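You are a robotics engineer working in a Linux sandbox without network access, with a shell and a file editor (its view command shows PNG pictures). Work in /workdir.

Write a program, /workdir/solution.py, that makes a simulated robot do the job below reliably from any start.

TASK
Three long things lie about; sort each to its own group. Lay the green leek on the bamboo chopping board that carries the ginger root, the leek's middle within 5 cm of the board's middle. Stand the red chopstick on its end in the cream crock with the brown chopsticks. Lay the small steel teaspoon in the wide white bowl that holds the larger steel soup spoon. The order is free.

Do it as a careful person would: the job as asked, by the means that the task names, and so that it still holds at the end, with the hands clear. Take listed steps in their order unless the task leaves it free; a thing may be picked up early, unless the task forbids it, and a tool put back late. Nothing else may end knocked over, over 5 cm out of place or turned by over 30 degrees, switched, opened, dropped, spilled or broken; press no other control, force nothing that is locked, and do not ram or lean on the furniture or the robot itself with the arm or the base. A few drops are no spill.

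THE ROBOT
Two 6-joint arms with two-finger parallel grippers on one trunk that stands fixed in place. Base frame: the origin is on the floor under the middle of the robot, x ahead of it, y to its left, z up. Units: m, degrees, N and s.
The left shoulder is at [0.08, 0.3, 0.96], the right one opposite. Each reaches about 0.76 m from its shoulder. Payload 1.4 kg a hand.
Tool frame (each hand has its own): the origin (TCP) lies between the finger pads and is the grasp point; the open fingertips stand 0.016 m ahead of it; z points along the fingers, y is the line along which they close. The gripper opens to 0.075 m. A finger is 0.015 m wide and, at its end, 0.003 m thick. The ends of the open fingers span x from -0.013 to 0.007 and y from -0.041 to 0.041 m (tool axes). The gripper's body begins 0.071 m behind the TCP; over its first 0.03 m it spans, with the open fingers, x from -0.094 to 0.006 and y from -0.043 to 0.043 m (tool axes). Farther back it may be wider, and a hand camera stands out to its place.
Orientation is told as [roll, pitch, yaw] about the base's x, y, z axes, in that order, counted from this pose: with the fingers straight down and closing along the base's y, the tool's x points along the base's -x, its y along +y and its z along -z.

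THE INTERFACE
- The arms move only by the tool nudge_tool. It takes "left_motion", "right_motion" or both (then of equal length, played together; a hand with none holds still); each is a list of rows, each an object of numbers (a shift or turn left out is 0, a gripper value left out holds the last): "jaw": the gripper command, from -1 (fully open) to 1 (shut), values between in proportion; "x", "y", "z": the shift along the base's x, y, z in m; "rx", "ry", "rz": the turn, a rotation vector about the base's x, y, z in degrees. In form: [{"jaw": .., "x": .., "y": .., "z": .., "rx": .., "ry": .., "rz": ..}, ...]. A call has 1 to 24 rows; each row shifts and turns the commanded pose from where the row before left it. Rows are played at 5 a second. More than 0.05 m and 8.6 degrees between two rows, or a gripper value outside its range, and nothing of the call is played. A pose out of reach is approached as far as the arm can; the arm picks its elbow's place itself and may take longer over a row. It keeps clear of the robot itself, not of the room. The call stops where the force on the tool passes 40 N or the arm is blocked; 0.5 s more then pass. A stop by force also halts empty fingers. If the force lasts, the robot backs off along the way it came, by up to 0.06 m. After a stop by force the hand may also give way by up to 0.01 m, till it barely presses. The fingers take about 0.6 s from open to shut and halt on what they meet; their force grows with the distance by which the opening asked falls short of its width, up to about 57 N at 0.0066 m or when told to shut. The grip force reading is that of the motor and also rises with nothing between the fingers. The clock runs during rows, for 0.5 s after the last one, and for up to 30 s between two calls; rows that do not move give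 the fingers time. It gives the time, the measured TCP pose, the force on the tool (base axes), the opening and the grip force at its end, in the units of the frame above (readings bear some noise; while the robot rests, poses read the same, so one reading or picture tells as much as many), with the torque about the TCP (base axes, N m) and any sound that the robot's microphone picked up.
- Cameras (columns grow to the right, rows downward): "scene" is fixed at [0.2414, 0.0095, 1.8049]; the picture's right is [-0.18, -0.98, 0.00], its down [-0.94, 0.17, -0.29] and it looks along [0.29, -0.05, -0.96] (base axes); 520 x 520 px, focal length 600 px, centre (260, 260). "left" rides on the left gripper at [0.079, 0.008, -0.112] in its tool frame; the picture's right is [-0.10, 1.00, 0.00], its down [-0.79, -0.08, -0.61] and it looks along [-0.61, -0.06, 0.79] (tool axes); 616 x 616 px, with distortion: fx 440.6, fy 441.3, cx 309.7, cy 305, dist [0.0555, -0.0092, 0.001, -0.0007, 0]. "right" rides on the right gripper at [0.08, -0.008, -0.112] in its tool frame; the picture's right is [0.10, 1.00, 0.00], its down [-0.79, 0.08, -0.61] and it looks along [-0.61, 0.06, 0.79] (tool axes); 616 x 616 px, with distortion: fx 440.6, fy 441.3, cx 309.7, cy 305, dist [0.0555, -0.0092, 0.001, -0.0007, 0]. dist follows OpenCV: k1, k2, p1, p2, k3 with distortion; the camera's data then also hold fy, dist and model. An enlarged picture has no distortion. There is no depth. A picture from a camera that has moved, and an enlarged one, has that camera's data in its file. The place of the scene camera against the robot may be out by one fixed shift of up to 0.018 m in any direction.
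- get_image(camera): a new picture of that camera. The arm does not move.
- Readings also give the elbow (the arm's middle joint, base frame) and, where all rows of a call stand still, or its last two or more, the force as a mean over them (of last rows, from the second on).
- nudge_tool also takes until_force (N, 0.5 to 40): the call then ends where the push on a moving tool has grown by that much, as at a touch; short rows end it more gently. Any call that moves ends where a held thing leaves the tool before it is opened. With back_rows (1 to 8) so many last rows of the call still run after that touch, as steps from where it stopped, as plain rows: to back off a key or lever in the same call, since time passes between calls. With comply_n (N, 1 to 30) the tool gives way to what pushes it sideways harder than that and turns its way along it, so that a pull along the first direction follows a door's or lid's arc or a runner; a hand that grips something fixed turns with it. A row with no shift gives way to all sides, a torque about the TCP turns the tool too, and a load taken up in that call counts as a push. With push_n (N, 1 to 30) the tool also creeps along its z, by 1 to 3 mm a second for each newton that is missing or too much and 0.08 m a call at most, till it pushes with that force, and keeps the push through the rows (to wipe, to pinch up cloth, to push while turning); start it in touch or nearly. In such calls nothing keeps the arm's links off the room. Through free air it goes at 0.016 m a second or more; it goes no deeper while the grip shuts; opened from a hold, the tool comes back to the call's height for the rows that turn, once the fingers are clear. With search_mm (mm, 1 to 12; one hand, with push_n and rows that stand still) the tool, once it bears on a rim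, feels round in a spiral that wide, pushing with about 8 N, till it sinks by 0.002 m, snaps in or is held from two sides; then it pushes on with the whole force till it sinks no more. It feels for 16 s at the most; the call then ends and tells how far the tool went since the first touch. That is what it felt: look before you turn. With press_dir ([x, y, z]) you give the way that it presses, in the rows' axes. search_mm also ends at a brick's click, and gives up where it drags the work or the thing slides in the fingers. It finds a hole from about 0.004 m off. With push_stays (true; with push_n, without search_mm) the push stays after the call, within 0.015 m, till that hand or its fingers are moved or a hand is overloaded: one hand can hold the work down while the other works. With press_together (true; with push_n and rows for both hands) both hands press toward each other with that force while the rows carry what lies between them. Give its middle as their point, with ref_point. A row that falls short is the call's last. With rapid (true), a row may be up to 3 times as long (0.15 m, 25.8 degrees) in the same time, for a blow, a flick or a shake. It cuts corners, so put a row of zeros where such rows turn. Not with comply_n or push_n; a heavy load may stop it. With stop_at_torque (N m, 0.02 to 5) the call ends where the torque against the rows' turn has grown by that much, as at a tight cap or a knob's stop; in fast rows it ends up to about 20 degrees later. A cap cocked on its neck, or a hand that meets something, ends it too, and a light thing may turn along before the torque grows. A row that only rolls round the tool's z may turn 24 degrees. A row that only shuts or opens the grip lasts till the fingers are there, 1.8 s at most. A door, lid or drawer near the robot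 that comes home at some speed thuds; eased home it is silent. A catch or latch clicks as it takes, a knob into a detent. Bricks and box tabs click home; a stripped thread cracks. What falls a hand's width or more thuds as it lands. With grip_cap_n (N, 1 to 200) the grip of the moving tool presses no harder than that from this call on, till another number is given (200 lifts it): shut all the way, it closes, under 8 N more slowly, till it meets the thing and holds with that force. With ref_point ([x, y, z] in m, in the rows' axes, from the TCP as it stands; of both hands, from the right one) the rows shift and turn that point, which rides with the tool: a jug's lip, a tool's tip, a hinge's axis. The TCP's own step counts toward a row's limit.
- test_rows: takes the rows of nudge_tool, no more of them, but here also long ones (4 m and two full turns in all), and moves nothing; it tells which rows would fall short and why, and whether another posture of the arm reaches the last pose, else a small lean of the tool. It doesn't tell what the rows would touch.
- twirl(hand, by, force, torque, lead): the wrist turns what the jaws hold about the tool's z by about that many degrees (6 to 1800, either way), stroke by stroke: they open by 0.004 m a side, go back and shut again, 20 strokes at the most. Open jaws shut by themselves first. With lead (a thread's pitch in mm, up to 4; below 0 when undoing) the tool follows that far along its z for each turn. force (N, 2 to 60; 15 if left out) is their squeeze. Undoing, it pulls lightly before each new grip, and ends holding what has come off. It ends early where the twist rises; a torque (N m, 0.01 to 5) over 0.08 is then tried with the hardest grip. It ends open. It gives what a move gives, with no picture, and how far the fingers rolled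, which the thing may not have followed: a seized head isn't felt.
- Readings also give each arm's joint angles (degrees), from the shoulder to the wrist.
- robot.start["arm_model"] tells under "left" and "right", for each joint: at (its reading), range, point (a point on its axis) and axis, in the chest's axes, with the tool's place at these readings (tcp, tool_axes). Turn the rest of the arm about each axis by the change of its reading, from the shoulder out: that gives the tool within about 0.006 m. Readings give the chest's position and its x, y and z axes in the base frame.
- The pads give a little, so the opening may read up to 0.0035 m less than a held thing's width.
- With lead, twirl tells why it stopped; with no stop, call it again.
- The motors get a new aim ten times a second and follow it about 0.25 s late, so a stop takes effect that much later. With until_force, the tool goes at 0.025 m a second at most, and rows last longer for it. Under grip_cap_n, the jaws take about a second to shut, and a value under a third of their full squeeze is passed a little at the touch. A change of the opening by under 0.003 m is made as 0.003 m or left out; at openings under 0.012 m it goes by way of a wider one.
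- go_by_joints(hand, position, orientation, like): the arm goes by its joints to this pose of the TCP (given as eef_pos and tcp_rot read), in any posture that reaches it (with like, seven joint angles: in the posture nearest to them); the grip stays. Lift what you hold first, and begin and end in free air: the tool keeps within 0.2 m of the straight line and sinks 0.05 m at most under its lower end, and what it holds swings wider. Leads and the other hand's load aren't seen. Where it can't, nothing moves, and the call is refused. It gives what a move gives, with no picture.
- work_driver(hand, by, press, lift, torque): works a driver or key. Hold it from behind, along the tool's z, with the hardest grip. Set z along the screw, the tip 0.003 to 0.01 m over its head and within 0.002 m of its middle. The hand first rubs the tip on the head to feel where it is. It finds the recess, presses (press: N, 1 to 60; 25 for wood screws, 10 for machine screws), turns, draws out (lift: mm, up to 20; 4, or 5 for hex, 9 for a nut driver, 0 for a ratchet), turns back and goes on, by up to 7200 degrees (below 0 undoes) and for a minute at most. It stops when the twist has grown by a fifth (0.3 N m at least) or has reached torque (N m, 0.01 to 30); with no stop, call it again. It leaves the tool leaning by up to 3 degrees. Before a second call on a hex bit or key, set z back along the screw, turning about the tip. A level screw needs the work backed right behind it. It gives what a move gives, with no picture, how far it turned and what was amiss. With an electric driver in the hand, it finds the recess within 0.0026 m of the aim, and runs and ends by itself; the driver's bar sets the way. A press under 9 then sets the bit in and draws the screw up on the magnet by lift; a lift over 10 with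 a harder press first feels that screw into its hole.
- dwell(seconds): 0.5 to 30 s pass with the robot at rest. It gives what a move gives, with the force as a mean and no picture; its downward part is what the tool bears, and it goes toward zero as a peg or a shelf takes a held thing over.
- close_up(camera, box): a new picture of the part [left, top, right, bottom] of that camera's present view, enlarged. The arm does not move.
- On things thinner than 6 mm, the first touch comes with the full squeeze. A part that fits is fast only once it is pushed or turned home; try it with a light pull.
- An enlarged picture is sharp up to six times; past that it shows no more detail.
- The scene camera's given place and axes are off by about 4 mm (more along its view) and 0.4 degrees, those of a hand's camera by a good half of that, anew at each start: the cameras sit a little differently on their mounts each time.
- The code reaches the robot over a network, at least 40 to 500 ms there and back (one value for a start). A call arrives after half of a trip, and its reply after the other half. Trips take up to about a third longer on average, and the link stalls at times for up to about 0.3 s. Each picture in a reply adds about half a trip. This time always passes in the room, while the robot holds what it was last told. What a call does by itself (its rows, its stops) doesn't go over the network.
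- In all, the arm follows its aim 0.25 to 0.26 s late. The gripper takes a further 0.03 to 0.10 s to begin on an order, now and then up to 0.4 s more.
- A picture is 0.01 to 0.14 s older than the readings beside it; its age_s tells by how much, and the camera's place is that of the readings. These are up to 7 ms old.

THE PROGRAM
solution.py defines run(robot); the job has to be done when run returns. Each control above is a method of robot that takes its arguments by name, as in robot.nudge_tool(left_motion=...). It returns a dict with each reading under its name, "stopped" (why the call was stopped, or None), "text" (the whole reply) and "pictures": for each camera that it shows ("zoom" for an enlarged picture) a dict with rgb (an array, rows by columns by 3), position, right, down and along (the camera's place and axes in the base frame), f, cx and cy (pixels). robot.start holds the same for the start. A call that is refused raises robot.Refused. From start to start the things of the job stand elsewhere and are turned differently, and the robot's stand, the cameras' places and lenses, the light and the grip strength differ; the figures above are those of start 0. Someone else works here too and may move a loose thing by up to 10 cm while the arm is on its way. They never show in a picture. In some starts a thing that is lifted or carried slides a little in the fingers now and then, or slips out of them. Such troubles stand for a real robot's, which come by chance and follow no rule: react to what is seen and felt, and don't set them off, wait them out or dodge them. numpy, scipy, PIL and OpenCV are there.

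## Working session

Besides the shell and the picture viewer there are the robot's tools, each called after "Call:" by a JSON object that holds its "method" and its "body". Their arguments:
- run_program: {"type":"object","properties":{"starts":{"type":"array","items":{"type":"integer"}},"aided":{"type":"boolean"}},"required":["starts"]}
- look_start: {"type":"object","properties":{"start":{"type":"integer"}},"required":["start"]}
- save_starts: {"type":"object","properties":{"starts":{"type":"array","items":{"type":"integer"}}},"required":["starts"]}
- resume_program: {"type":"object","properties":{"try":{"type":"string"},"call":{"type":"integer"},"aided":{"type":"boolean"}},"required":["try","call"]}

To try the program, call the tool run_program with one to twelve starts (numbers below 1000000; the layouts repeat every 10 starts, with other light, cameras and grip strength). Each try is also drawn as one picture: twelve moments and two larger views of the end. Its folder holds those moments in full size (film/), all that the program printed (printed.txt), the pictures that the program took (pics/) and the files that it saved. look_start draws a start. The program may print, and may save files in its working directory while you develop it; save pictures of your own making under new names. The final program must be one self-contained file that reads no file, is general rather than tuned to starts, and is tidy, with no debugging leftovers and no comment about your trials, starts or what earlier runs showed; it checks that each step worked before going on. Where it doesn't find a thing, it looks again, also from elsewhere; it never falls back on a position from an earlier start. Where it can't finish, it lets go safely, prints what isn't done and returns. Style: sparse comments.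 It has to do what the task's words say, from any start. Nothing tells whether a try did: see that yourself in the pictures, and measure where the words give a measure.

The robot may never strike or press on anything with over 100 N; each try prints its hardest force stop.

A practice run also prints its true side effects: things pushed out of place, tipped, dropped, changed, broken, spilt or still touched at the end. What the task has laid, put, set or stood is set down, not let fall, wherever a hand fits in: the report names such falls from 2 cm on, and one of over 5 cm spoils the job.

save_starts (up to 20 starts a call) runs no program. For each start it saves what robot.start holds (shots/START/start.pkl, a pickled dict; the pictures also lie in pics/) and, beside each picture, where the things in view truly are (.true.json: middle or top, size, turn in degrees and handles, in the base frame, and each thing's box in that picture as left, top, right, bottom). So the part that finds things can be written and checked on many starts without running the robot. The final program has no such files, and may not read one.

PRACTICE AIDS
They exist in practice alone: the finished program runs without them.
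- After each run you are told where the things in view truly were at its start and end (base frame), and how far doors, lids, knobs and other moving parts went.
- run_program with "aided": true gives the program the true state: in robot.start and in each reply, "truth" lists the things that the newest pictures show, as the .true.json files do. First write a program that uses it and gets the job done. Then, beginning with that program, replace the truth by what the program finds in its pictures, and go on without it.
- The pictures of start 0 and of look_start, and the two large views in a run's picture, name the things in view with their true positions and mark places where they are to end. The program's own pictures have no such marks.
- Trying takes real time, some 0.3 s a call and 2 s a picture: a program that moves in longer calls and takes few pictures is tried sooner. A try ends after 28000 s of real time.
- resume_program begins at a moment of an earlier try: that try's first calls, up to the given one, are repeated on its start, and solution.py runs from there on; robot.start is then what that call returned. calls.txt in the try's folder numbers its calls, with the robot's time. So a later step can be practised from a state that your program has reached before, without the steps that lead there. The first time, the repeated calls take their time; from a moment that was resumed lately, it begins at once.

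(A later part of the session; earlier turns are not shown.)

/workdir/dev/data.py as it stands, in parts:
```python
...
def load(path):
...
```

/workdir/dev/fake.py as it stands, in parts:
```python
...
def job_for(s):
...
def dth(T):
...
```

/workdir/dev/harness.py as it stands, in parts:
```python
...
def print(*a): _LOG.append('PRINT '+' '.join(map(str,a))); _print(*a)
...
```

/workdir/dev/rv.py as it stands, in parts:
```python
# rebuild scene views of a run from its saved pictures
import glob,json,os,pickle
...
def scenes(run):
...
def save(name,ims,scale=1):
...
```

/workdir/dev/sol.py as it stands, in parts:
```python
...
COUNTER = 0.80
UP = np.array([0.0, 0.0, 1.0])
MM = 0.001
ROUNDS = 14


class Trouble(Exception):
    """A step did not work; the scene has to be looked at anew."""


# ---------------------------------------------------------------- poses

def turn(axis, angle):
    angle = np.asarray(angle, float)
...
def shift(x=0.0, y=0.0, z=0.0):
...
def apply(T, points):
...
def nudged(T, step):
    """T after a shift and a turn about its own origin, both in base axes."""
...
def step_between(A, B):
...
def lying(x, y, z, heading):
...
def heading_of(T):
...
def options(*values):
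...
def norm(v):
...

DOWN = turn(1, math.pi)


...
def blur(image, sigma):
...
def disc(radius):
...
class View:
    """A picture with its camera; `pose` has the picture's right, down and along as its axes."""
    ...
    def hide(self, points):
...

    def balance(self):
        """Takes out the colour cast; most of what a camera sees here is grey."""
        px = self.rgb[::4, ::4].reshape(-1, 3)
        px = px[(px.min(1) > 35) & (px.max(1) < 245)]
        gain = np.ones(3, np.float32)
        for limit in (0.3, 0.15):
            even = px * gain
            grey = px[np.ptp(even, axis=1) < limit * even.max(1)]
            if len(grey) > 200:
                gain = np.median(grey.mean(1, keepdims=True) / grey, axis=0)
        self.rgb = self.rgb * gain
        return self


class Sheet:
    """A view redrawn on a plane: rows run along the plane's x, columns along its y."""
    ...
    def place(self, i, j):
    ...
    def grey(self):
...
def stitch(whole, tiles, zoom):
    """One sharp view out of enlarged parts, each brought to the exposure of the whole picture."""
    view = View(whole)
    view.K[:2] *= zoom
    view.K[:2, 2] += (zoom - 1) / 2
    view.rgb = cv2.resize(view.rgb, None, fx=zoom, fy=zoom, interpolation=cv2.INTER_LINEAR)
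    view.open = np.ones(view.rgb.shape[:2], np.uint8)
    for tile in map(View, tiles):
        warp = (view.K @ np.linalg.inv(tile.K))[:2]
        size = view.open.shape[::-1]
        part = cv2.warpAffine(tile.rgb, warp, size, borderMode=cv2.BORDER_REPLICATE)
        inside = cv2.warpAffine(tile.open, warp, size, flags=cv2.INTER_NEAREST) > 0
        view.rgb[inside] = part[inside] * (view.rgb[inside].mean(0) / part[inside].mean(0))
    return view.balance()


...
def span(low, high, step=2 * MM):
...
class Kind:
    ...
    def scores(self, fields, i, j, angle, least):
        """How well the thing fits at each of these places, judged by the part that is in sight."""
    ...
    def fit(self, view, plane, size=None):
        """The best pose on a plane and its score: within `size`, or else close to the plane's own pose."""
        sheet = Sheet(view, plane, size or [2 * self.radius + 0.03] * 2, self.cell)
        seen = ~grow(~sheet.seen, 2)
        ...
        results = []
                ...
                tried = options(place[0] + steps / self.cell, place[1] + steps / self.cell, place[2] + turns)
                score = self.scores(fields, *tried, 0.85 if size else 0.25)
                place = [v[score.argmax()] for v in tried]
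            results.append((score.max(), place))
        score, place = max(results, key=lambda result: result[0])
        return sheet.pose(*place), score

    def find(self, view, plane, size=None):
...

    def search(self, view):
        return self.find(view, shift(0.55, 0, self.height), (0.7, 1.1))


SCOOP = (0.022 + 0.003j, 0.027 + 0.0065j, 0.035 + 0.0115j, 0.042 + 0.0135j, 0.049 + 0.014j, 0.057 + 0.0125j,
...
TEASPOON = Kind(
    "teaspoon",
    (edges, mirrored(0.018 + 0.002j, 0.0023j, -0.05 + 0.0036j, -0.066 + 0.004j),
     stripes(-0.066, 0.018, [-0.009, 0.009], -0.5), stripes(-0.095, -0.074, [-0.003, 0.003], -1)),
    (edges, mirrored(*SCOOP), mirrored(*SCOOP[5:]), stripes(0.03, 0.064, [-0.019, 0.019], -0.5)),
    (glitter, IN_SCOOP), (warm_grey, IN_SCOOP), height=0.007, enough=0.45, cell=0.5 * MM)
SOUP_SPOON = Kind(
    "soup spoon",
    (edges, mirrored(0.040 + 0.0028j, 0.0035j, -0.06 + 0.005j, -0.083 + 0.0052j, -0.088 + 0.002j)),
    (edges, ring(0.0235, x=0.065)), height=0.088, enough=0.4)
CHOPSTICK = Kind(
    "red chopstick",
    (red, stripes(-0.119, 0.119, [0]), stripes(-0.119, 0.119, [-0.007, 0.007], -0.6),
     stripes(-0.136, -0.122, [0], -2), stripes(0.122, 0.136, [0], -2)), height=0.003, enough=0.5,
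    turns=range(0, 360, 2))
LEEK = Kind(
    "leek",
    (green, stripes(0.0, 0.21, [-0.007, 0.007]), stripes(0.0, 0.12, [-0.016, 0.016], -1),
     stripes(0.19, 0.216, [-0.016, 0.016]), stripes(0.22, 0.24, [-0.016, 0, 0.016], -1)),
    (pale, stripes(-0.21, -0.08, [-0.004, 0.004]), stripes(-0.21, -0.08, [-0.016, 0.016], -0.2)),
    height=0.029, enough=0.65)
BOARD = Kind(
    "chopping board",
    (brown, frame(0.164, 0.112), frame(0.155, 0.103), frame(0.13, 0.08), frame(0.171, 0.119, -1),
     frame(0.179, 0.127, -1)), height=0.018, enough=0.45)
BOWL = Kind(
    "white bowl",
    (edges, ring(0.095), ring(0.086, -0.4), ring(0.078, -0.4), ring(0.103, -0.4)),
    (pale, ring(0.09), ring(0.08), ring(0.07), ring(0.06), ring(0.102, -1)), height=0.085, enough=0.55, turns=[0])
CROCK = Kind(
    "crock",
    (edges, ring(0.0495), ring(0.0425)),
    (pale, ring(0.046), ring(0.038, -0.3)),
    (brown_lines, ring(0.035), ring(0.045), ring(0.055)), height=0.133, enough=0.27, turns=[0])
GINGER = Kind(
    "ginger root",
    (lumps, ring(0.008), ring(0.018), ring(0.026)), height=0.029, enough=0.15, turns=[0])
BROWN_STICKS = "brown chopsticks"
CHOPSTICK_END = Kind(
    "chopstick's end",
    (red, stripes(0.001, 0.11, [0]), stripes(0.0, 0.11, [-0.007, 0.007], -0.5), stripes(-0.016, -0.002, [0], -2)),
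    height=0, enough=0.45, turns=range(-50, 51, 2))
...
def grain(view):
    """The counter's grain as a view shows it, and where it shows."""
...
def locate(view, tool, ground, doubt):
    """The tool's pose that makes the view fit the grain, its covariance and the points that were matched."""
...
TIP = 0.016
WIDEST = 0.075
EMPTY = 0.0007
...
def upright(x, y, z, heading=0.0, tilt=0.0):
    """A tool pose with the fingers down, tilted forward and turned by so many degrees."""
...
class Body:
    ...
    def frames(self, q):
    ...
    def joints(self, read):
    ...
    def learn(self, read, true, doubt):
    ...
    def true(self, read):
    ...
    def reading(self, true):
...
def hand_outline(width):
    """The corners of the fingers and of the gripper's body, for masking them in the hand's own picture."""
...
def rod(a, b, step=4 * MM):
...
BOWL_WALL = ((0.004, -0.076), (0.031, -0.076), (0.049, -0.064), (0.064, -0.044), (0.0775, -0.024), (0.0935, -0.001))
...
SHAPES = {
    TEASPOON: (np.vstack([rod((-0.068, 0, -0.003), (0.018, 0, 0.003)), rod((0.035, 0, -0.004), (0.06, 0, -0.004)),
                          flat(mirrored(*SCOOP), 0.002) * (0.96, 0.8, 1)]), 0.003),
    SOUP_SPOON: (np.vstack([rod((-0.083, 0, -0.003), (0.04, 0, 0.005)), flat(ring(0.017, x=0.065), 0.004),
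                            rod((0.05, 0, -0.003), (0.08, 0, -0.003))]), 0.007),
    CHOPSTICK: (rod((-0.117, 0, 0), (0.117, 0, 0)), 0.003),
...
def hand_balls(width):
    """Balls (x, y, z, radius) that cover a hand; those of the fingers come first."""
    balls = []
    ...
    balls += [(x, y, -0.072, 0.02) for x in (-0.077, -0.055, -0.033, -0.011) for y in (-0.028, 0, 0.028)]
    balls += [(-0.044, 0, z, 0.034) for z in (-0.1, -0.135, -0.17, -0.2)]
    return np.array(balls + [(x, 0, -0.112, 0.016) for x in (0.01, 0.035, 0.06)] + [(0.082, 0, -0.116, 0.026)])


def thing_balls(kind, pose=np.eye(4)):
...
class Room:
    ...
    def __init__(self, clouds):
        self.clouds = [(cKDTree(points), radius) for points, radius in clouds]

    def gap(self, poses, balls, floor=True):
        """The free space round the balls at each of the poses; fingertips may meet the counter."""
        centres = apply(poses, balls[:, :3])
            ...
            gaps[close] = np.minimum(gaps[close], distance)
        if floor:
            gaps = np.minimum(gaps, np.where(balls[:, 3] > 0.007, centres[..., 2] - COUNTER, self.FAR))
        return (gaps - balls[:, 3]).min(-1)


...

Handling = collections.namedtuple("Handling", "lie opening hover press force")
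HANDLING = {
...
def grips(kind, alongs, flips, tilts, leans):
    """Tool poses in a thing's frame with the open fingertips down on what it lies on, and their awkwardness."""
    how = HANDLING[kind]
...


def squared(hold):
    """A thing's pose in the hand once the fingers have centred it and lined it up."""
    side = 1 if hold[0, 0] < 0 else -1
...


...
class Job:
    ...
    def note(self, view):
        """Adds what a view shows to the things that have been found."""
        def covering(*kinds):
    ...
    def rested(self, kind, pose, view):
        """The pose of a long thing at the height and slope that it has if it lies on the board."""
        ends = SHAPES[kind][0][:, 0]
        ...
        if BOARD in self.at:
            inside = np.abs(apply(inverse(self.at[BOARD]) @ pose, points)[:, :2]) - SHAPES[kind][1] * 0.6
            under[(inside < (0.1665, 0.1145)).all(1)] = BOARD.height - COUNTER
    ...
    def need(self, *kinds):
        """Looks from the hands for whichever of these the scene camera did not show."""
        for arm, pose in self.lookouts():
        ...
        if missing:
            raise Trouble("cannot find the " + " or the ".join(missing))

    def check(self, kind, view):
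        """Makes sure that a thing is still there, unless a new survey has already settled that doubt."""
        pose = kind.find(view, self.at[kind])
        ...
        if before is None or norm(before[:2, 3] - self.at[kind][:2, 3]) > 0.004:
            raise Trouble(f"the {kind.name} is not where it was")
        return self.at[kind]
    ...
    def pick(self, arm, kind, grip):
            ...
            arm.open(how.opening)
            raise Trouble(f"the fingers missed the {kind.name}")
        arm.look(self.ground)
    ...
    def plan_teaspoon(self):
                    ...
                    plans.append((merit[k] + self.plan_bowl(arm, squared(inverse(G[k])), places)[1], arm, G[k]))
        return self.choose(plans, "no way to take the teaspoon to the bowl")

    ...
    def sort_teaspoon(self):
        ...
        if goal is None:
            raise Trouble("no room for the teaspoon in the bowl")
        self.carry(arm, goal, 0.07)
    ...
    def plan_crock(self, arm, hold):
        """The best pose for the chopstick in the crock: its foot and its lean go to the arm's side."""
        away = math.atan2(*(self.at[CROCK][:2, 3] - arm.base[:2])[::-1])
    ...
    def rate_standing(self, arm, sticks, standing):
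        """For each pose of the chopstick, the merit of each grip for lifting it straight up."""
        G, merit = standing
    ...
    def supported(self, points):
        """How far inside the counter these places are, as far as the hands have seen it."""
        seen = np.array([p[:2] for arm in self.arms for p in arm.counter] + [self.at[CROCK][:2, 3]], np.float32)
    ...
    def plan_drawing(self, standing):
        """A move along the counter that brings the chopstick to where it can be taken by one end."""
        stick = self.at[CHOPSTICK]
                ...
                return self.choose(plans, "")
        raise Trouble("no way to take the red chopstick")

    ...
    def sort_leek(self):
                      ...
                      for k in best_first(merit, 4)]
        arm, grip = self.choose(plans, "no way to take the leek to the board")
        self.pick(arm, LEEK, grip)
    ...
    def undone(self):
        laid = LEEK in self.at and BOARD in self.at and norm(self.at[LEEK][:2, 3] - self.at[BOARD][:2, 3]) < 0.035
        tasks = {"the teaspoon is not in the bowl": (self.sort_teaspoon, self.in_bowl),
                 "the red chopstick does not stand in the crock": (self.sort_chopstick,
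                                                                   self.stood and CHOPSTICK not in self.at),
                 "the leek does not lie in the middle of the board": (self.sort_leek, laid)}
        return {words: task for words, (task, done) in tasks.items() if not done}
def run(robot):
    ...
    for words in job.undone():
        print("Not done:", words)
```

View /tmp/a.png

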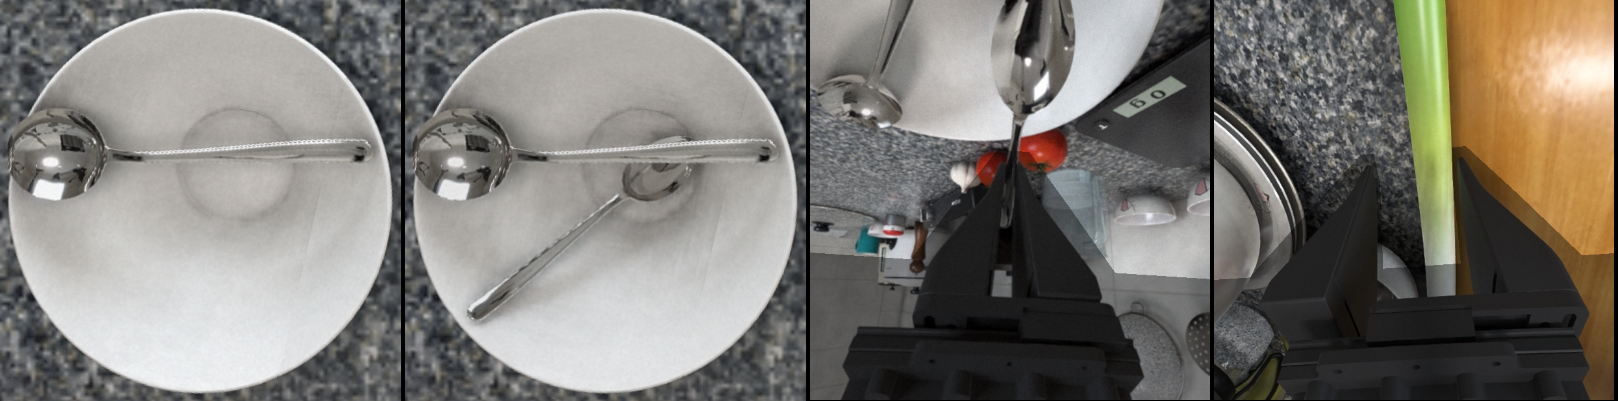

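```bash
cd /workdir/dev; mkdir -p old; cp p[0-9]_*.py harness.py old/
python - <<'E'
import re
def sub(f,a,b,n=1):
    s=open(f).read(); assert a in s,(f,a); open(f,'w').write(s.replace(a,b,n))
sub('p0_base.py','''UP = np.array([0.0, 0.0, 1.0])
''','')
sub('p0_base.py','''    """A step did not work; the scene has to be looked at anew."""
''','''    """A step did not work; the scene has to be looked at anew."""


class Moved(Trouble):
    """A thing is no longer where it was seen."""
''')
sub('p0_base.py','''DOWN = turn(1, math.pi)
''','''def bearing(start, end):
    return math.atan2(end[1] - start[1], end[0] - start[0])


inverse = np.linalg.inv
DOWN = turn(1, math.pi)
CUBE = np.stack(options(*[(-1, 1)] * 3), 1)
''')
sub('p0_base.py','''    def balance(self):''','''    def hide_balls(self, balls):
        self.hide((balls[:, None, :3] + balls[:, None, 3:] * CUBE).reshape(-1, 3))

    def balance(self):''')
sub('p0_base.py','np.linalg.inv(tile.K)','inverse(tile.K)')
for f in('p2_grain.py','p3_arm.py'): sub(f,'np.linalg.inv(','inverse(',9)
sub('p1_find.py','''                score = self.scores(fields, *tried, 0.85 if size else 0.25)
''','''                score = self.scores(fields, *tried, 0.85 if size else 0.25)
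                if not size:
                    score = score * (1 - 4 * self.cell * np.hypot(*(tried[:2] - sheet.middle[:, None])))
''')
sub('p1_find.py','height=0.007, enough=0.45, cell','height=0.007, enough=0.5, cell')
sub('p4_room.py','''    balls += [(-0.044, 0, z, 0.034) for z in (-0.1, -0.135, -0.17, -0.2)]
    return np.array(balls + [(x, 0, -0.112, 0.016) for x in (0.01, 0.035, 0.06)] + [(0.082, 0, -0.116, 0.026)])
''','''    balls += [(-0.044, 0, z, 0.034) for z in (-0.1, -0.135, -0.17, -0.2)] + [(-0.044, 0, -0.24, 0.045)]
    return np.array(balls + [(x, 0, -0.112, 0.016) for x in (0.01, 0.035, 0.06)] + [(0.082, 0, -0.116, 0.03)])
''')
sub('p4_room.py','''    """Balls (x, y, z, radius) that cover a hand; those of the fingers come first."""''','''    """Balls (x, y, z, radius) that cover a hand with its wrist and camera."""''')
sub('p4_room.py','''    def gap(self, poses, balls, floor=True):
        """The free space round the balls at each of the poses; fingertips may meet the counter."""''','''    def gap(self, poses, balls, grounded=0.007):
        """The free space round the balls at each pose; those up to the radius `grounded` may meet the counter."""''')
sub('p4_room.py','''        if floor:
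            gaps = np.minimum(gaps, np.where(balls[:, 3] > 0.007, centres[..., 2] - COUNTER, self.FAR))
''','''        gaps = np.minimum(gaps, np.where(balls[:, 3] > grounded, centres[..., 2] - COUNTER, self.FAR))
''')
sub('p4_room.py','''        self.clouds = [(cKDTree(points), radius) for points, radius in clouds]''','''        self.clouds = [(cKDTree(balls[:, :3]), balls[0, 3]) for balls in clouds]''')
E
cat > p5_move.py <<'E'


# ---------------------------------------------------------------- moving

FRICTION = np.radians([0.22, 0.68, 0.48, 0.38, 0.36, 0.26])


class Arm(Body):
    """Moves one arm to true poses. `read` is the pose as the robot reads it, `aim` the joint angles asked for.

    A joint stays put while its aim is within `band` of it, so the aim has to lead it by that much.
    """

    def __init__(self, robot, side):
        super().__init__(robot.start, side)
        self.robot, self.side, self.sign = robot, side, 1 if side == "left" else -1
        self.take(robot.start)
        self.start_afresh()
        self.mount = inverse(self.read) @ View(robot.start["pictures"][side]).pose
        self.home = upright(0.22, 0.55 * self.sign, 1.0, 45 * self.sign, 10)
        self.load = self.hold = self.taken_from = self.way_back = None
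        self.counter = []

    @property
    def pose(self):
        return self.true(self.read)

    def take(self, reply):
        self.read = shift(*reply[self.side + "_eef_pos"])
        self.read[:3, :3] = Rotation.from_euler("xyz", reply[self.side + "_tcp_rot"], degrees=True).as_matrix()
        self.read = self.read @ DOWN
        self.width = reply[self.side + "_grip_width"]

    def start_afresh(self):
        self.aim, self.band = self.joints(self.read), np.array([-FRICTION, FRICTION])

    def balls(self):
        hand = hand_balls(self.width)
        return np.vstack([hand, thing_balls(self.load, self.hold)]) if self.load else hand

    def limbs(self):
        """Rows of balls in the base frame that cover the upper arm, the forearm and the hand."""
        shoulder, elbow, wrist = (F[:3, 3] for F in self.frames(self.joints(self.read))[1:4])
        parts = rod(shoulder, elbow), rod(elbow, wrist), apply(self.pose, hand_balls(self.width)[:, :3])
        return [np.c_[points, np.full(len(points), radius)] for points, radius in zip(parts, (0.05, 0.05, 0.035))]

    def look(self, ground):
        """A picture from the hand, with the camera in its true place."""
        view = View(self.robot.get_image(camera=self.side)["pictures"][self.side])
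        self.read = view.pose @ inverse(self.mount)
        for part in hand_outline(self.width):
            view.hide(apply(self.read, part))
        view.balance().pose = self.pose @ self.mount
        found = locate(view, self.pose, ground, np.diag([0.02] * 3 + [0.07] * 3) ** 2)
        if found:
            self.learn(self.read, *found[:2])
            self.counter.extend(found[2])
        view.pose = self.pose @ self.mount
        return view

    def send(self, aims, jaw=None, **limits):
        """Plays a row for each aim and one more that stands still."""
        poses = self.frames(np.array([self.aim, *aims, aims[-1]]))[-1]
        steps = [step_between(a, b) * np.repeat([1, 180 / math.pi], 3) for a, b in zip(poses, poses[1:])]
        rows = [dict(zip(("x", "y", "z", "rx", "ry", "rz"), step.tolist())) for step in steps]
        if jaw is not None:
            rows[0]["jaw"] = jaw
        reply = self.robot.nudge_tool(**{self.side + "_motion": rows}, **limits)
        self.take(reply)
        self.aim = aims[-1]
        if reply["stopped"]:
            self.start_afresh()
        if self.load and self.width < EMPTY:
            name, self.load = self.load.name, None
            raise Trouble(f"the {name} slipped out of the fingers")
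        if reply["stopped"]:
            raise Trouble(f"the {self.side} arm was stopped: {reply['stopped']}")

    def follow(self, path, pace, free=True):
        """Eases along the joint angles path(0..1). A move through free air also corrects the band."""
        probe = self.frames(path(np.linspace(0, 1, 21)))[-1]
        steps = np.array([step_between(a, b) for a, b in zip(probe, probe[1:])])
        rows = 20 * max(norm(steps[:, :3]).max() / pace, norm(steps[:, 3:]).max() / min(5 * pace, 0.11))
        calls = int(rows / 19) + 1
        count = int(rows / calls) + 4
        speed = np.minimum(np.arange(count), np.arange(count)[::-1]).clip(0, 2.5) + 0.5
        for call in range(calls):
            q = path((call + np.r_[0, np.cumsum(speed)] / speed.sum()) / calls)
            leads = [self.aim - q[0]]
            for step in np.diff(q, axis=0):
                leads.append(np.clip(leads[-1] + 10 * step, *self.band))
            self.send((q + leads)[1:])
        if free:
            driven = leads[-1] == self.band
            self.band += (q[-1] - self.joints(self.read)) * (0.4 * driven + 0.4 * driven.any(0))

    def line(self, goal, pace=0.02, within=np.inf, free=True):
        for _ in range(3):
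            start = self.read
            step = step_between(start, self.reading(goal))
            self.follow(lambda s: self.joints(nudged(start, s[:, None] * step)), pace, free)
            if norm(self.pose[:3, 3] - goal[:3, 3]) < within:
                return

    def touch(self, goal):
        self.line(goal, 0.006, free=False)

    def travel(self, goal, room):
        """Goes by the joints, in as high an arc as is needed to stay clear."""
        q0, q1 = self.joints(self.read), self.joints(self.reading(goal))

        def arc(lift):
            def path(s):
                q = q0 + s[:, None] * (q1 - q0)
                q[:, 1] -= lift * (1 - (2 * s - 1) ** 4)
                return q
            return path

        paths = [arc(lift) for lift in (0, 0.08, 0.16, 0.28, 0.42, 0.6)]
        ways = np.array([self.frames(path(np.linspace(0, 1, 41)))[-1] for path in paths])
        gaps = room.gap(self.true(ways), self.balls(), grounded=0)
        least = np.minimum(gaps.min(1), min(0.03, gaps[0, 0] - 0.002, gaps[0, -1] - 0.002))
        if least.max() < min(0.004, gaps[0, 0] - 0.003):
            raise Trouble(f"no free way for the {self.side} arm")
        self.way_back = None
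        self.follow(paths[least.argmax()], 0.025 if self.load else 0.035)

    def hover(self, goal, room):
        """Travels to a pose from which the hand will go in among things, and to which it has to come back."""
        self.travel(goal, room)
        self.way_back = goal

    def withdraw(self):
        goal, self.way_back = self.way_back, None
        if goal is not None:
            self.line(goal)

    def open(self, width):
        self.load = None
        self.send([self.aim] * 2, jaw=max(-1.0, 1 - 2 * width / WIDEST))

    def shut(self, force):
        self.send([self.aim] * 3, jaw=1.0, grip_cap_n=force)

    def merit(self, room, poses, balls, least=0.003):
        """Rates candidates, each a column of poses to pass, by free space and joint travel left."""
        slack = self.slack(poses).min(0)
        gap = np.where(slack > 0.04, Room.FAR, -np.inf)
        for row in poses:
            alive = gap > least
            gap[alive] = np.minimum(gap[alive], room.gap(row[alive], balls))
        return np.where(gap > least, 0.02 * np.tanh(gap / 0.012) + 0.04 * np.minimum(slack, 0.15), -np.inf)
E
cat > p6_job.py <<'E'


# ---------------------------------------------------------------- the job

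Handling = collections.namedtuple("Handling", "lie opening hover press force")
HANDLING = {
    TEASPOON: Handling(lie=0.007, opening=0.024, hover=0.09, press=0.005, force=30),
    CHOPSTICK: Handling(lie=0.003, opening=0.024, hover=0.07, press=0.005, force=30),
    LEEK: Handling(lie=0.0113, opening=0.04, hover=0.05, press=0.001, force=16),
}
OVER_BOWL, OVER_CROCK, OVER_BOARD = 0.08, 0.145, 0.03


def grips(kind, alongs, flips, tilts, leans):
    """Tool poses in a thing's frame with the open fingertips down on what it lies on, and their awkwardness."""
    how = HANDLING[kind]
    along, flip, tilt, lean = options(alongs, *map(np.radians, (flips, tilts, leans)))
    G = shift(along) @ turn(2, flip) @ turn(0, lean) @ turn(1, -tilt) @ DOWN
    depth = how.lie - 0.0065 * np.abs(G[:, 2, 0]) - (how.opening / 2 + 0.002) * np.abs(G[:, 2, 1])
    G = G @ shift(z=-TIP + depth / -G[:, 2, 2])
    return G, 0.03 * tilt ** 2 + 0.05 * lean ** 2


def squared(hold):
    """A thing's pose in the hand once the fingers have centred it and lined it up."""
    side = 1 if hold[0, 0] < 0 else -1
    pitch = math.atan2(side * hold[2, 0], -side * hold[0, 0])
    return shift(hold[0, 3], 0, hold[2, 3]) @ turn(1, pitch) @ DOWN @ turn(2, 0 if side > 0 else math.pi)


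def raised(poses, *heights):
    return np.stack([shift(z=h) @ poses for h in heights])


def backed(tools, height):
    """Tool poses moved up so that a thing between the fingers stays midway between them."""
    up = tools[..., 2, :3] * (1, 0, 1)
    return tools @ shift(*np.moveaxis(height * up / norm(up)[..., None] ** 2, -1, 0))


def best_first(scores, count):
    return [k for k in np.argsort(-scores)[:count] if np.isfinite(scores[k])]


def choose(plans, complaint):
    """The best of some tuples that each begin with their merit."""
    plans = [plan for plan in plans if np.isfinite(plan[0])]
    if not plans:
        raise Trouble(complaint)
    return max(plans, key=lambda plan: plan[0])[1:]


class Job:
    def __init__(self, robot):
        self.robot = robot
        self.arms = [Arm(robot, "left"), Arm(robot, "right")]
        self.at, self.doubted = {}, {}
        self.ground = None
        self.stood = self.in_bowl = False

    # ------------------------------------------------------------ looking

    def other(self, arm):
        return self.arms[arm is self.arms[0]]

    def room(self, arm, *without):
        things = [thing_balls(kind, pose) for kind, pose in self.at.items() if kind not in without]
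        return Room(things + self.other(arm).limbs())

    def supported(self, points):
        """How far inside the counter these places are, as far as the hands have seen it."""
        seen = np.array([p[:2] for arm in self.arms for p in arm.counter], np.float32)
        if len(seen) < 3:
            return np.full(len(points), np.inf)
        hull = cv2.convexHull(seen)
        return np.array([cv2.pointPolygonTest(hull, (float(x), float(y)), True) for x, y, _ in points]) - 0.01

    def park(self):
        for arm in self.arms:
            arm.withdraw()
        for arm in sorted(self.arms, key=lambda a: -a.read[2, 3]):
            if norm(arm.pose[:3, 3] - arm.home[:3, 3]) > 0.05:
                if arm.read[2, 3] < 0.89:
                    arm.line(shift(z=0.04) @ arm.pose)
                arm.travel(arm.home, self.room(arm))

    @staticmethod
    def lookouts(arm):
        return [upright(x, y * arm.sign, 1.01, heading * arm.sign, 15)
                for x, y, heading in ((0.32, 0.3, -25), (0.36, 0.1, -15), (0.4, 0.35, 0))]

    def get_bearings(self):
        """Lets each hand look at the counter, so that its arm learns where it truly is."""
        for arm in self.arms:
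            for pose in self.lookouts(arm):
                if len(arm.fixes) < 2:
                    arm.travel(pose, self.room(arm))
                    arm.look(self.ground)
            self.park()

    def survey(self):
        self.park()
        whole = self.robot.get_image(camera="scene")["pictures"]["scene"]
        height, width = np.shape(whole["rgb"])[:2]
        boxes = [[width * j // 3, height * i // 3, width * (j + 1) // 3, height * (i + 1) // 3]
                 for i in range(3) for j in range(3)]
        tiles = [self.robot.close_up(camera="scene", box=box)["pictures"]["zoom"] for box in boxes]
        view = stitch(whole, tiles, 3)
        self.ground = grain(view)[1]
        self.at, self.in_bowl = {}, False
        self.note(view)

    def glance(self):
        """A quick picture from the scene camera, with the arms masked."""
        view = View(self.robot.get_image(camera="scene")["pictures"]["scene"]).balance()
        for arm in self.arms:
            for limb in arm.limbs():
                view.hide_balls(limb)
        return view

    def masked(self, view, *kinds):
        rest = copy.copy(view)
        rest.open = view.open.copy()
        for kind in set(kinds) & set(self.at):
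            rest.hide_balls(thing_balls(kind, self.at[kind]))
        return rest

    def note(self, view):
        """Adds what a view shows to the things that have been found."""
        def add(kind, *masks, within=None, size=None):
            if kind in self.at or any(arm.load is kind for arm in self.arms) or within and within not in self.at:
                return
            plane = lying(0.55, 0, kind.height, 0)
            if within:
                plane = lying(*self.at[within][:2, 3], kind.height, heading_of(self.at[within]))
            pose = kind.find(self.masked(view, *masks), plane, size or (0.7, 1.1))
            if pose is not None and (kind is not TEASPOON or self.supported([pose[:3, 3]])[0] > -0.02):
                self.at[kind] = self.rested(kind, pose, view) if kind in HANDLING else pose

        for kind in BOARD, BOWL, CROCK, LEEK, CHOPSTICK:
            add(kind)
        add(GINGER, LEEK, within=BOARD, size=(0.32, 0.22))
        add(SOUP_SPOON, within=BOWL, size=(0.2, 0.2))
        self.in_bowl = self.in_bowl or self.sees_second_spoon(view)
        if not self.in_bowl:
            add(TEASPOON, BOWL, CROCK, LEEK, CHOPSTICK)
        if CROCK in self.at:
            self.at[BROWN_STICKS] = self.at[CROCK]

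    def rested(self, kind, pose, view):
        """The pose of a long thing at the height and slope that it has if it lies on the board."""
        ends = SHAPES[kind][0][:, 0]
        points = rod((ends.min(), 0, 0), (ends.max(), 0, 0))
        under = np.zeros(len(points))
        if BOARD in self.at:
            inside = np.abs(apply(inverse(self.at[BOARD]) @ pose, points)[:, :2]) - SHAPES[kind][1] * 0.6
            under[(inside < (0.1665, 0.1145)).all(1)] = BOARD.height - COUNTER
        slopes = np.linspace(-0.25, 0.25, 101)
        heights = (under - slopes[:, None] * points[:, 0]).max(1) + MM * np.abs(slopes)
        k = heights.argmin()
        pose = lying(*pose[:2, 3], COUNTER + HANDLING[kind].lie + heights[k], heading_of(pose)) @ turn(1, -slopes[k])
        return kind.fit(view, pose)[0]

    def need(self, *kinds):
        """Looks from the hands for whichever of these the scene camera did not show."""
        for poses in zip(*map(self.lookouts, self.arms)):
            for arm, pose in zip(self.arms, poses):
                if not arm.load and any(kind not in self.at for kind in kinds):
                    arm.open(WIDEST)
                    arm.travel(pose, self.room(arm))
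                    self.note(arm.look(self.ground))
                    self.park()
        missing = [kind.name for kind in kinds if kind not in self.at]
        if missing:
            raise Trouble("cannot find the " + " or the ".join(missing))

    def check(self, kind, view):
        """Makes sure that a thing is still there, unless a new survey has already settled that doubt."""
        pose, score = kind.fit(view, self.at[kind])
        if score > 0.8 * kind.enough and norm(pose[:2, 3] - self.at[kind][:2, 3]) < 0.008:
            return pose
        before, self.doubted[kind] = self.doubted.get(kind), self.at[kind]
        if before is None or norm(before[:2, 3] - self.at[kind][:2, 3]) > 0.004:
            raise Moved(f"the {kind.name} is not where it was")
        return self.at[kind]

    # ------------------------------------------------------------ taking and letting go

    def rate_grips(self, arm, kind, tools):
        how = HANDLING[kind]
        poses = np.stack([backed(tools, height) for height in (0, how.hover, 0.03)])
        return arm.merit(self.room(arm, kind), poses, hand_balls(how.opening + 0.002), least=-0.002)

    def pick(self, arm, kind, grip):
        how = HANDLING[kind]
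        arm.open(how.opening)
        arm.hover(backed(self.at[kind] @ grip, how.hover), self.room(arm))
        for height in 0.03, 0.008:
            view = arm.look(self.ground)
            self.at[kind] = self.check(kind, self.glance() if kind is LEEK else view)
            arm.line(backed(self.at[kind] @ grip, height), 0.015, within=0.1 * height + 0.001)
        goal = self.at[kind] @ grip
        arm.touch(shift(z=-how.press - (how.opening / 2 - SHAPES[kind][1]) * abs(goal[2, 1])) @ goal)
        arm.shut(how.force)
        if not EMPTY < arm.width < 2 * SHAPES[kind][1] + 0.006:
            arm.open(how.opening)
            raise Trouble(f"the fingers missed the {kind.name}")
        arm.look(self.ground)
        arm.load, arm.hold, arm.taken_from = kind, squared(inverse(arm.pose) @ self.at.pop(kind)), arm.pose

    def lift(self, arm, height, toward=(0, 0)):
        """Lifts the load, slantwise if something hangs over it."""
        x, y = options(*[span(-0.04, 0.04, 0.01)] * 2)
        ways = np.stack([shift(s * x, s * y, s * height) @ arm.pose for s in (0.25, 0.5, 0.75, 1)])
        merit = arm.merit(self.room(arm), ways, arm.balls(), least=-0.01)
        merit = merit - 0.15 * np.hypot(x - toward[0], y - toward[1])
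        goal, = choose(zip(merit, ways[-1]), f"no way to lift the {arm.load.name}")
        arm.line(goal, 0.01, within=0.005)

    def deliver(self, arm, target, put):
        """Calls put(arm), and looks anew with the load in hand if the target has been moved."""
        for _ in range(3):
            try:
                return put(arm)
            except Moved as moved:
                print(moved)
                self.survey()
                self.need(target)
        raise Trouble(f"the {target.name} does not stay where it is")

    def set_down(self, arm, tool, press=0.0):
        arm.line(shift(z=0.012) @ tool, 0.015, within=0.002)
        arm.touch(shift(z=-press) @ tool)
        arm.open(arm.width + 0.016)

    def put_back(self):
        """Lays down what a hand still holds, at or near the place that it came from."""
        for arm in self.arms:
            if arm.load:
                arm.withdraw()
                x, y = options(*[span(-0.1, 0.1, 0.02)] * 2)
                tools = shift(x, y) @ arm.taken_from
                merit = arm.merit(self.room(arm), raised(tools, 0.008, 0.05), arm.balls(), least=-0.02)
                merit = merit - 0.15 * np.hypot(x, y) - (self.supported((tools @ arm.hold)[:, :3, 3]) < 0.02)
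                tool = tools[merit.argmax()] if np.isfinite(merit).any() else arm.taken_from
                arm.hover(shift(z=0.05) @ tool, self.room(arm))
                self.set_down(arm, tool)

    # ------------------------------------------------------------ the teaspoon

    def bowl_places(self):
        """Poses in which the teaspoon all but touches the bowl, with a free way down to them, and their merit."""
        offsets = span(-0.048, 0.048, 0.008)
        heading, pitch, x, y = options(np.radians(range(0, 360, 10)), np.radians(range(0, 33, 8)), offsets, offsets)
        poses = shift(x, y) @ turn(2, heading) @ turn(1, pitch)
        points = apply(poses, SHAPES[TEASPOON][0])
        out = norm(points[..., :2])
        rise = (np.interp(out + 0.004, *np.array(BOWL_WALL).T) + 0.003 - points[..., 2]).max(1)
        inside = (out.max(1) < 0.086) & (rise < -0.015)
        poses, rise = self.at[BOWL] @ shift(z=rise[inside]) @ poses[inside], rise[inside]
        spoon = Room([thing_balls(SOUP_SPOON, self.at[SOUP_SPOON])] if SOUP_SPOON in self.at else [])
        gap = spoon.gap(raised(poses, *span(0, 0.07, 0.01)), thing_balls(TEASPOON)[::2]).min(0)
        score = np.where(gap > 0.004, np.minimum(gap, 0.014) - 0.7 * rise, -np.inf)
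        roll, k = options(np.radians([-14, 0, 14]), best_first(score, 300))
        k = k.astype(int)
        return poses[k] @ turn(0, roll), score[k] - 0.02 * roll ** 2

    def plan_bowl(self, arm, hold, places):
        poses, score = places
        tools = raised(poses @ inverse(hold), 0, OVER_BOWL, 0.025)
        merit = arm.merit(self.room(arm, TEASPOON), tools, hand_balls(0.022)) + score
        return max(zip(merit, poses), key=lambda plan: plan[0], default=(-np.inf, None))

    def plan_teaspoon(self):
        places = self.bowl_places()
        G, awkward = grips(TEASPOON, [-0.008, -0.022], [0, 180], range(-12, 37, 12), range(-27, 28, 9))
        plans = []
        for arm in self.arms:
            merit = self.rate_grips(arm, TEASPOON, self.at[TEASPOON] @ G) - awkward
            for flipped in G[:, 0, 0] < 0, G[:, 0, 0] > 0:
                for k in best_first(np.where(flipped, merit, -np.inf), 3):
                    plans.append((merit[k] + self.plan_bowl(arm, squared(inverse(G[k])), places)[0], arm, G[k]))
        return choose(plans, "no way to take the teaspoon to the bowl")

    def lay_in_bowl(self, arm):
        goal, = choose([self.plan_bowl(arm, arm.hold, self.bowl_places())], "no room for the teaspoon in the bowl")
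        tool = goal @ inverse(arm.hold)
        arm.hover(shift(z=OVER_BOWL) @ tool, self.room(arm))
        self.check(BOWL, arm.look(self.ground))
        self.set_down(arm, tool)

    def sees_second_spoon(self, view):
        """Whether the bowl shows more dark, narrow shapes than the soup spoon makes."""
        if BOWL not in self.at or SOUP_SPOON not in self.at:
            return False
        sheet = Sheet(view, self.at[BOWL], (0.2, 0.2))
        steel = cv2.morphologyEx(blur(sheet.grey(), 0.7), cv2.MORPH_BLACKHAT, disc(5)) > 0.2
        soup = Room([thing_balls(SOUP_SPOON, self.at[SOUP_SPOON])])
        apart = soup.gap(shift(*np.moveaxis(sheet.points, -1, 0)), np.zeros((1, 4))) > 0.008
        inside = norm(sheet.points - self.at[BOWL][:3, 3]) < 0.087
        return bool(sheet.seen[inside].all() and (steel & apart & inside).sum() > 120)

    def sort_teaspoon(self):
        self.need(TEASPOON, BOWL)
        arm, grip = self.plan_teaspoon()
        self.pick(arm, TEASPOON, grip)
        self.lift(arm, 0.04)
        self.deliver(arm, BOWL, self.lay_in_bowl)

    # ------------------------------------------------------------ the chopstick

    def plan_crock(self, arm, hold):
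        """The best pose for the chopstick in the crock: its foot and its lean go to the arm's side."""
        crock = self.at[CROCK][:2, 3]
        swing, lean = options(np.radians([-20, -10, 0, 10]) * -arm.sign, np.radians([-6, 0, 4, 8]))
        foot = lying(*crock, COUNTER + 0.015, bearing(arm.base, crock) + swing) @ shift(-0.012)
        poses = foot @ turn(1, -math.pi / 2 - lean) @ shift(0.12)
        room = self.room(arm, CHOPSTICK, BROWN_STICKS)
        merit = arm.merit(room, raised(poses @ inverse(hold), 0, OVER_CROCK), hand_balls(0.02), least=0.008)
        merit = merit + 0.04 * lean - 0.005 * np.abs(swing)
        return merit.max(), poses[merit.argmax()]

    def standing_grips(self, arm):
        """Grips near the chopstick's +x end with which the arm can stand it in the crock, and their merit."""
        G, awkward = grips(CHOPSTICK, [0.065, 0.08], [0], range(0, 25, 8), range(-16, 17, 8))
        merit = np.array([self.plan_crock(arm, squared(inverse(g)))[0] for g in G]) - awkward
        return G[np.isfinite(merit)], merit[np.isfinite(merit)]

    def rate_standing(self, arm, sticks, standing):
        """For each pose of the chopstick, the merit of each grip for lifting it straight up."""
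        G, merit = standing
        rated = self.rate_grips(arm, CHOPSTICK, (sticks[:, None] @ G).reshape(-1, 4, 4))
        above = self.room(arm, CHOPSTICK).gap(raised(sticks, 0.012, 0.025, 0.04), thing_balls(CHOPSTICK))
        return np.where(above.min(0)[:, None] > 0.006, rated.reshape(len(sticks), len(G)) + merit, -np.inf)

    def plan_drawing(self, standing):
        """A move along the counter that brings the chopstick to where it can be taken by one end."""
        stick = self.at[CHOPSTICK]
        along, across, swing = options(span(-0.2, 0.2, 0.02), span(-0.06, 0.06, 0.03), np.radians([-40, 0, 40]))
        goals = lying(*stick[:2, 3], CHOPSTICK.height, heading_of(stick)) @ lying(along, across, 0, swing)
        margin = self.supported(goals[:, :3, 3])
        effort = 0.02 * np.abs(along) + 0.1 * np.abs(across) + 0.01 * np.abs(swing) - 0.15 * np.minimum(margin, 0.08)
        room, balls = self.room(self.arms[0], CHOPSTICK), thing_balls(CHOPSTICK)
        free = (margin > 0.045) & (room.gap(goals, balls) > 0.012)
        score = np.full(len(goals), -np.inf)
        for arm, end in itertools.product(self.arms, (0, math.pi)):
            rated = self.rate_standing(arm, goals[free] @ turn(2, end), standing[arm])
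            score[free] = np.maximum(score[free], rated.max(1, initial=-np.inf))
        G, awkward = grips(CHOPSTICK, span(-0.09, 0.09, 0.03), [0, 180], range(0, 37, 12), range(-20, 21, 10))
        awkward = awkward + 0.1 * np.abs(G[:, 0, 3])
        taking = {arm: self.rate_grips(arm, CHOPSTICK, stick @ G) - awkward for arm in self.arms}
        for k, lift in itertools.product(best_first(score - effort, 25), (0.003, 0.07)):
            way = nudged(stick, np.linspace(0, 1, 12)[:, None] * step_between(stick, goals[k]))
            way = np.vstack([raised(stick, *span(0.003, lift, 0.008)), shift(z=lift) @ way])
            if room.gap(way, balls).min() < 0.002:
                continue
            merits = {arm: taking[arm] + self.rate_grips(arm, CHOPSTICK, goals[k] @ G) for arm in self.arms}
            arm = max(merits, key=lambda a: merits[a].max())
            if np.isfinite(merits[arm].max()):
                return arm, G[merits[arm].argmax()], goals[k], lift
        raise Trouble("no way to take the red chopstick")

    def draw_chopstick(self, standing):
        arm, grip, goal, lift = self.plan_drawing(standing)
        self.pick(arm, CHOPSTICK, grip)
        tool = goal @ grip
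        arm.line(shift(z=lift) @ arm.pose, 0.01, free=False)
        arm.way_back = None
        arm.line(shift(z=lift) @ tool, 0.012, free=False)
        arm.way_back = backed(tool, HANDLING[CHOPSTICK].hover)
        arm.touch(shift(z=-0.004) @ tool)
        arm.open(HANDLING[CHOPSTICK].opening)

    def post_watcher(self, watcher):
        """Brings the free hand's camera to where it sees the crock from the side, and takes a picture."""
        heading, distance, z = options(np.radians([40, 50, 60]) * -watcher.sign, [0.29, 0.33], [1.04, 1.08])
        posts = lying(*self.at[CROCK][:2, 3], z, heading) @ shift(-distance) @ upright(0, 0, 0, tilt=40)
        merit = watcher.merit(self.room(watcher), posts[None], hand_balls(WIDEST)) + 0.002 * np.abs(heading)
        post, = choose(zip(merit, posts), "no place to watch the crock from")
        if norm(post[:3, 3] - watcher.pose[:3, 3]) > 0.02:
            watcher.open(WIDEST)
            watcher.travel(post, self.room(watcher))
        return watcher.look(self.ground)

    def stand_in_crock(self, arm):
        watcher = self.other(arm)
        self.check(CROCK, self.post_watcher(watcher))
        complaint = "no way to stand the red chopstick in the crock"
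        goal, = choose([self.plan_crock(arm, arm.hold)], complaint)
        back = 0.07 * (arm.base[:2] - goal[:2, 3]) / norm(arm.base[:2] - goal[:2, 3])
        short = shift(*back, OVER_CROCK) @ goal @ inverse(arm.hold)
        arm.hover(short, self.room(arm))
        for _ in range(2):
            view = watcher.look(self.ground)
            self.check(CROCK, view)
            end = CHOPSTICK_END.find(view, arm.pose @ arm.hold @ shift(-0.12) @ turn(0, math.pi / 2), (0.3, 0.3))
            if end is not None:
                arm.hold = squared(inverse(arm.pose) @ end @ shift(0.12))
            goal, = choose([self.plan_crock(arm, arm.hold)], complaint)
            arm.way_back = shift(z=OVER_CROCK) @ goal @ inverse(arm.hold)
            arm.line(arm.way_back, 0.015, within=0.003)
        self.set_down(arm, goal @ inverse(arm.hold))
        arm.withdraw()
        arm.line(short)
        self.stood = self.sees_standing(watcher.look(self.ground))

    def sees_standing(self, view):
        crock = self.at[CROCK][:2, 3]
        plane = lying(*crock, CROCK.height + 0.08, bearing(view.pose[:2, 3], crock)) @ turn(1, math.pi / 2)
        return CHOPSTICK_END.find(view, plane, (0.2, 0.18)) is not None

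    def sort_chopstick(self):
        self.need(CROCK)
        for watcher in self.arms:
            if CHOPSTICK not in self.at:
                self.stood = self.sees_standing(self.post_watcher(watcher))
                self.park()
                if self.stood:
                    return
        self.need(CHOPSTICK)
        standing = {arm: self.standing_grips(arm) for arm in self.arms}
        plans = []
        for arm, end in itertools.product(self.arms, (0, math.pi)):
            stick = self.at[CHOPSTICK] @ turn(2, end)
            rated = self.rate_standing(arm, stick[None], standing[arm])[0]
            plans += [(rated[k], arm, stick, standing[arm][0][k]) for k in best_first(rated, 1)]
        if not plans:
            return self.draw_chopstick(standing)
        arm, self.at[CHOPSTICK], grip = choose(plans, "no way to take the red chopstick")
        self.post_watcher(self.other(arm))
        self.pick(arm, CHOPSTICK, grip)
        self.lift(arm, 0.04)
        self.deliver(arm, CROCK, self.stand_in_crock)

    # ------------------------------------------------------------ the leek

    def plan_board(self, arm, hold, leek):
        offsets = [-0.012, 0, 0.012]
        end, swing, roll, x, y = options([0, math.pi], np.radians(range(-20, 21, 10)), np.radians(range(-28, 29, 7)),
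                                         offsets, offsets)
        poses = self.at[BOARD] @ lying(x, y, HANDLING[LEEK].lie, end + swing) @ turn(0, roll)
        tools = poses @ inverse(hold)
        balls = np.vstack([hand_balls(0.04), thing_balls(LEEK, hold)[::3]])
        merit = arm.merit(self.room(arm, LEEK, BOARD), raised(tools, 0.002, OVER_BOARD + 0.02), balls)
        turning = 1 - poses[:, :3, 0] @ leek[:3, 0]
        merit = merit - 0.3 * np.hypot(x, y) - 0.01 * np.abs(swing) - 0.005 * turning - 0.05 * roll ** 2
        return merit.max(), poses[merit.argmax()]

    def lay_on_board(self, arm):
        goal, = choose([self.plan_board(arm, arm.hold, arm.pose @ arm.hold)], "no room for the leek on the board")
        tool = goal @ inverse(arm.hold)
        arm.hover(shift(z=OVER_BOARD) @ tool, self.room(arm))
        self.check(BOARD, self.glance())
        self.set_down(arm, tool, press=0.002)
        arm.way_back = backed(tool, OVER_BOARD + 0.02)

    def sort_leek(self):
        self.need(LEEK, BOARD)
        leek = self.at[LEEK]
        G, awkward = grips(LEEK, [-0.015, 0, 0.015], [0, 180], range(-20, 31, 10), range(-30, 31, 5))
        plans = []
        for arm in self.arms:
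            merit = self.rate_grips(arm, LEEK, leek @ G) - awkward - 0.1 * np.abs(G[:, 0, 3])
            plans += [(merit[k] + self.plan_board(arm, squared(inverse(G[k])), leek)[0], arm, G[k])
                      for k in best_first(merit, 4)]
        arm, grip = choose(plans, "no way to take the leek to the board")
        self.pick(arm, LEEK, grip)
        toward = self.at[BOARD][:2, 3] - leek[:2, 3]
        self.lift(arm, LEEK.height + OVER_BOARD - leek[2, 3], toward * min(1, 0.025 / norm(toward)))
        self.deliver(arm, BOARD, self.lay_on_board)

    # ------------------------------------------------------------ the whole

    def undone(self):
        laid = LEEK in self.at and BOARD in self.at and norm(self.at[LEEK][:2, 3] - self.at[BOARD][:2, 3]) < 0.035
        stood = self.stood and CHOPSTICK not in self.at
        tasks = {"the teaspoon is not in the bowl": (self.sort_teaspoon, self.in_bowl),
                 "the red chopstick does not stand in the crock": (self.sort_chopstick, stood),
                 "the leek does not lie in the middle of the board": (self.sort_leek, laid)}
        return {words: task for words, (task, done) in tasks.items() if not done}


def run(robot):
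    job = Job(robot)
    tries = collections.Counter()
    for _ in range(ROUNDS):
        try:
            job.put_back()
            job.survey()
            waiting = {words: task for words, task in job.undone().items() if tries[words] < TRIES}
            if not waiting:
                break
            job.get_bearings()
            words = min(waiting, key=lambda w: tries[w] // (TRIES // 2))
            tries[words] += 1
            waiting[words]()
        except (Trouble, robot.Refused) as trouble:
            print(trouble)
    for words in job.undone():
        print("Not done:", words)
E
python - <<'E'
def sub(f,a,b,n=1):
    s=open(f).read(); assert a in s,(f,a); open(f,'w').write(s.replace(a,b,n))
sub('p0_base.py','ROUNDS = 14\n','TRIES = 8\nROUNDS = 3 * TRIES + 4\n')
sub('p1_find.py','''
    def search(self, view):
        return self.find(view, shift(0.55, 0, self.height), (0.7, 1.1))
''','')
E
sh build.sh; python -m pyflakes sol.py; awk 'length>120' sol.py
cat > t2.py <<'E'
from rv import *
from fake import *
V=pickle.load(open('../runs/006_start0/views.pkl','rb'))
K={getattr(k,'name',k):k for k in SHAPES}
# counter hull
ground=grain(view(V[0][2]))[1]; P=[]
for v in V[1:]:
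    f=locate(view(v[2]),v[3],ground,np.diag([0.02]*3+[0.07]*3)**2)
    if f: P.append(f[2]); print(v[0],len(f[2]),np.sort(f[2][:,0])[:4])
j=job_for(0)
for n,v in scenes('006_start0')[:4]:
    j.at={}; j.in_bowl=False; t=time.time(); j.note(v); print(n,j.in_bowl,[getattr(k,'name',k) for k in j.at],time.time()-t)
a=j.arms[1]; pose=upright(0.6746,-0.0754,1.1434,24,106); hold=squared(inverse(shift(0.067)@turn(1,-0.147)@DOWN@shift(z=-0.0145)))
w=view([v for v in V if v[0]==130][0][2]); pl=pose@hold@shift(-0.12)@turn(0,math.pi/2); e,s=CHOPSTICK_END.fit(w,pl,(0.3,0.3)); print(s,dth(inverse(pl)@e),dth(e@shift(0.12)))
save('/tmp/a.png',[w.rgb*(0.6+0.4*w.open[...,None]),Sheet(w,pl,(0.3,0.3),0.0005).rgb])
E
python t2.py
```

```text
16 167 [0.327 0.343 0.343 0.343]
18 190 [0.334 0.334 0.335 0.351]
21 158 [0.335 0.335 0.355 0.355]
23 193 [0.334 0.334 0.334 0.334]
29 285 [0.407 0.419 0.419 0.419]
34 362 [0.407 0.407 0.415 0.415]
38 400 [0.404 0.411 0.411 0.411]
42 94 [0.521 0.521 0.539 0.539]
61 253 [0.445 0.445 0.445 0.455]
68 279 [0.439 0.439 0.439 0.439]
77 194 [0.425 0.425 0.432 0.432]
108 130 [0.465 0.465 0.465 0.465]
112 358 [0.399 0.407 0.407 0.407]
117 269 [0.39  0.39  0.39  0.397]
123 186 [0.383 0.383 0.383 0.383]
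127 126 [0.465 0.465 0.465 0.465]
130 130 [0.465 0.465 0.465 0.465]
141 143 [0.479 0.479 0.479 0.479]
160 177 [0.638 0.638 0.638 0.638]
165 273 [0.635 0.636 0.636 0.636]
182 207 [0.639 0.639 0.639 0.639]
184 212 [0.639 0.639 0.639 0.639]
189 214 [0.649 0.649 0.649 0.649]
007_scene.png False ['chopping board', 'white bowl', 'crock', 'leek', 'red chopstick', 'ginger root', 'soup spoon', 'teaspoon', 'brown chopsticks'] 10.882138729095459
062_scene.png True ['chopping board', 'white bowl', 'crock', 'leek', 'red chopstick', 'ginger root', 'soup spoon', 'brown chopsticks'] 5.9277215003967285
116_scene.png True ['chopping board', 'white bowl', 'crock', 'leek', 'red chopstick', 'ginger root', 'soup spoon', 'brown chopsticks'] 6.199281930923462
175_scene.png False ['chopping board', 'crock', 'leek', 'ginger root', 'teaspoon', 'brown chopsticks'] 8.929970979690552
0.9583617365460008 [-0.009 -0.007  0.   ] head 3 pitch 0 roll -0 [ 0.698 -0.065  1.072] head -156 pitch -80 roll -90
python3.13: No module named pyflakes
```

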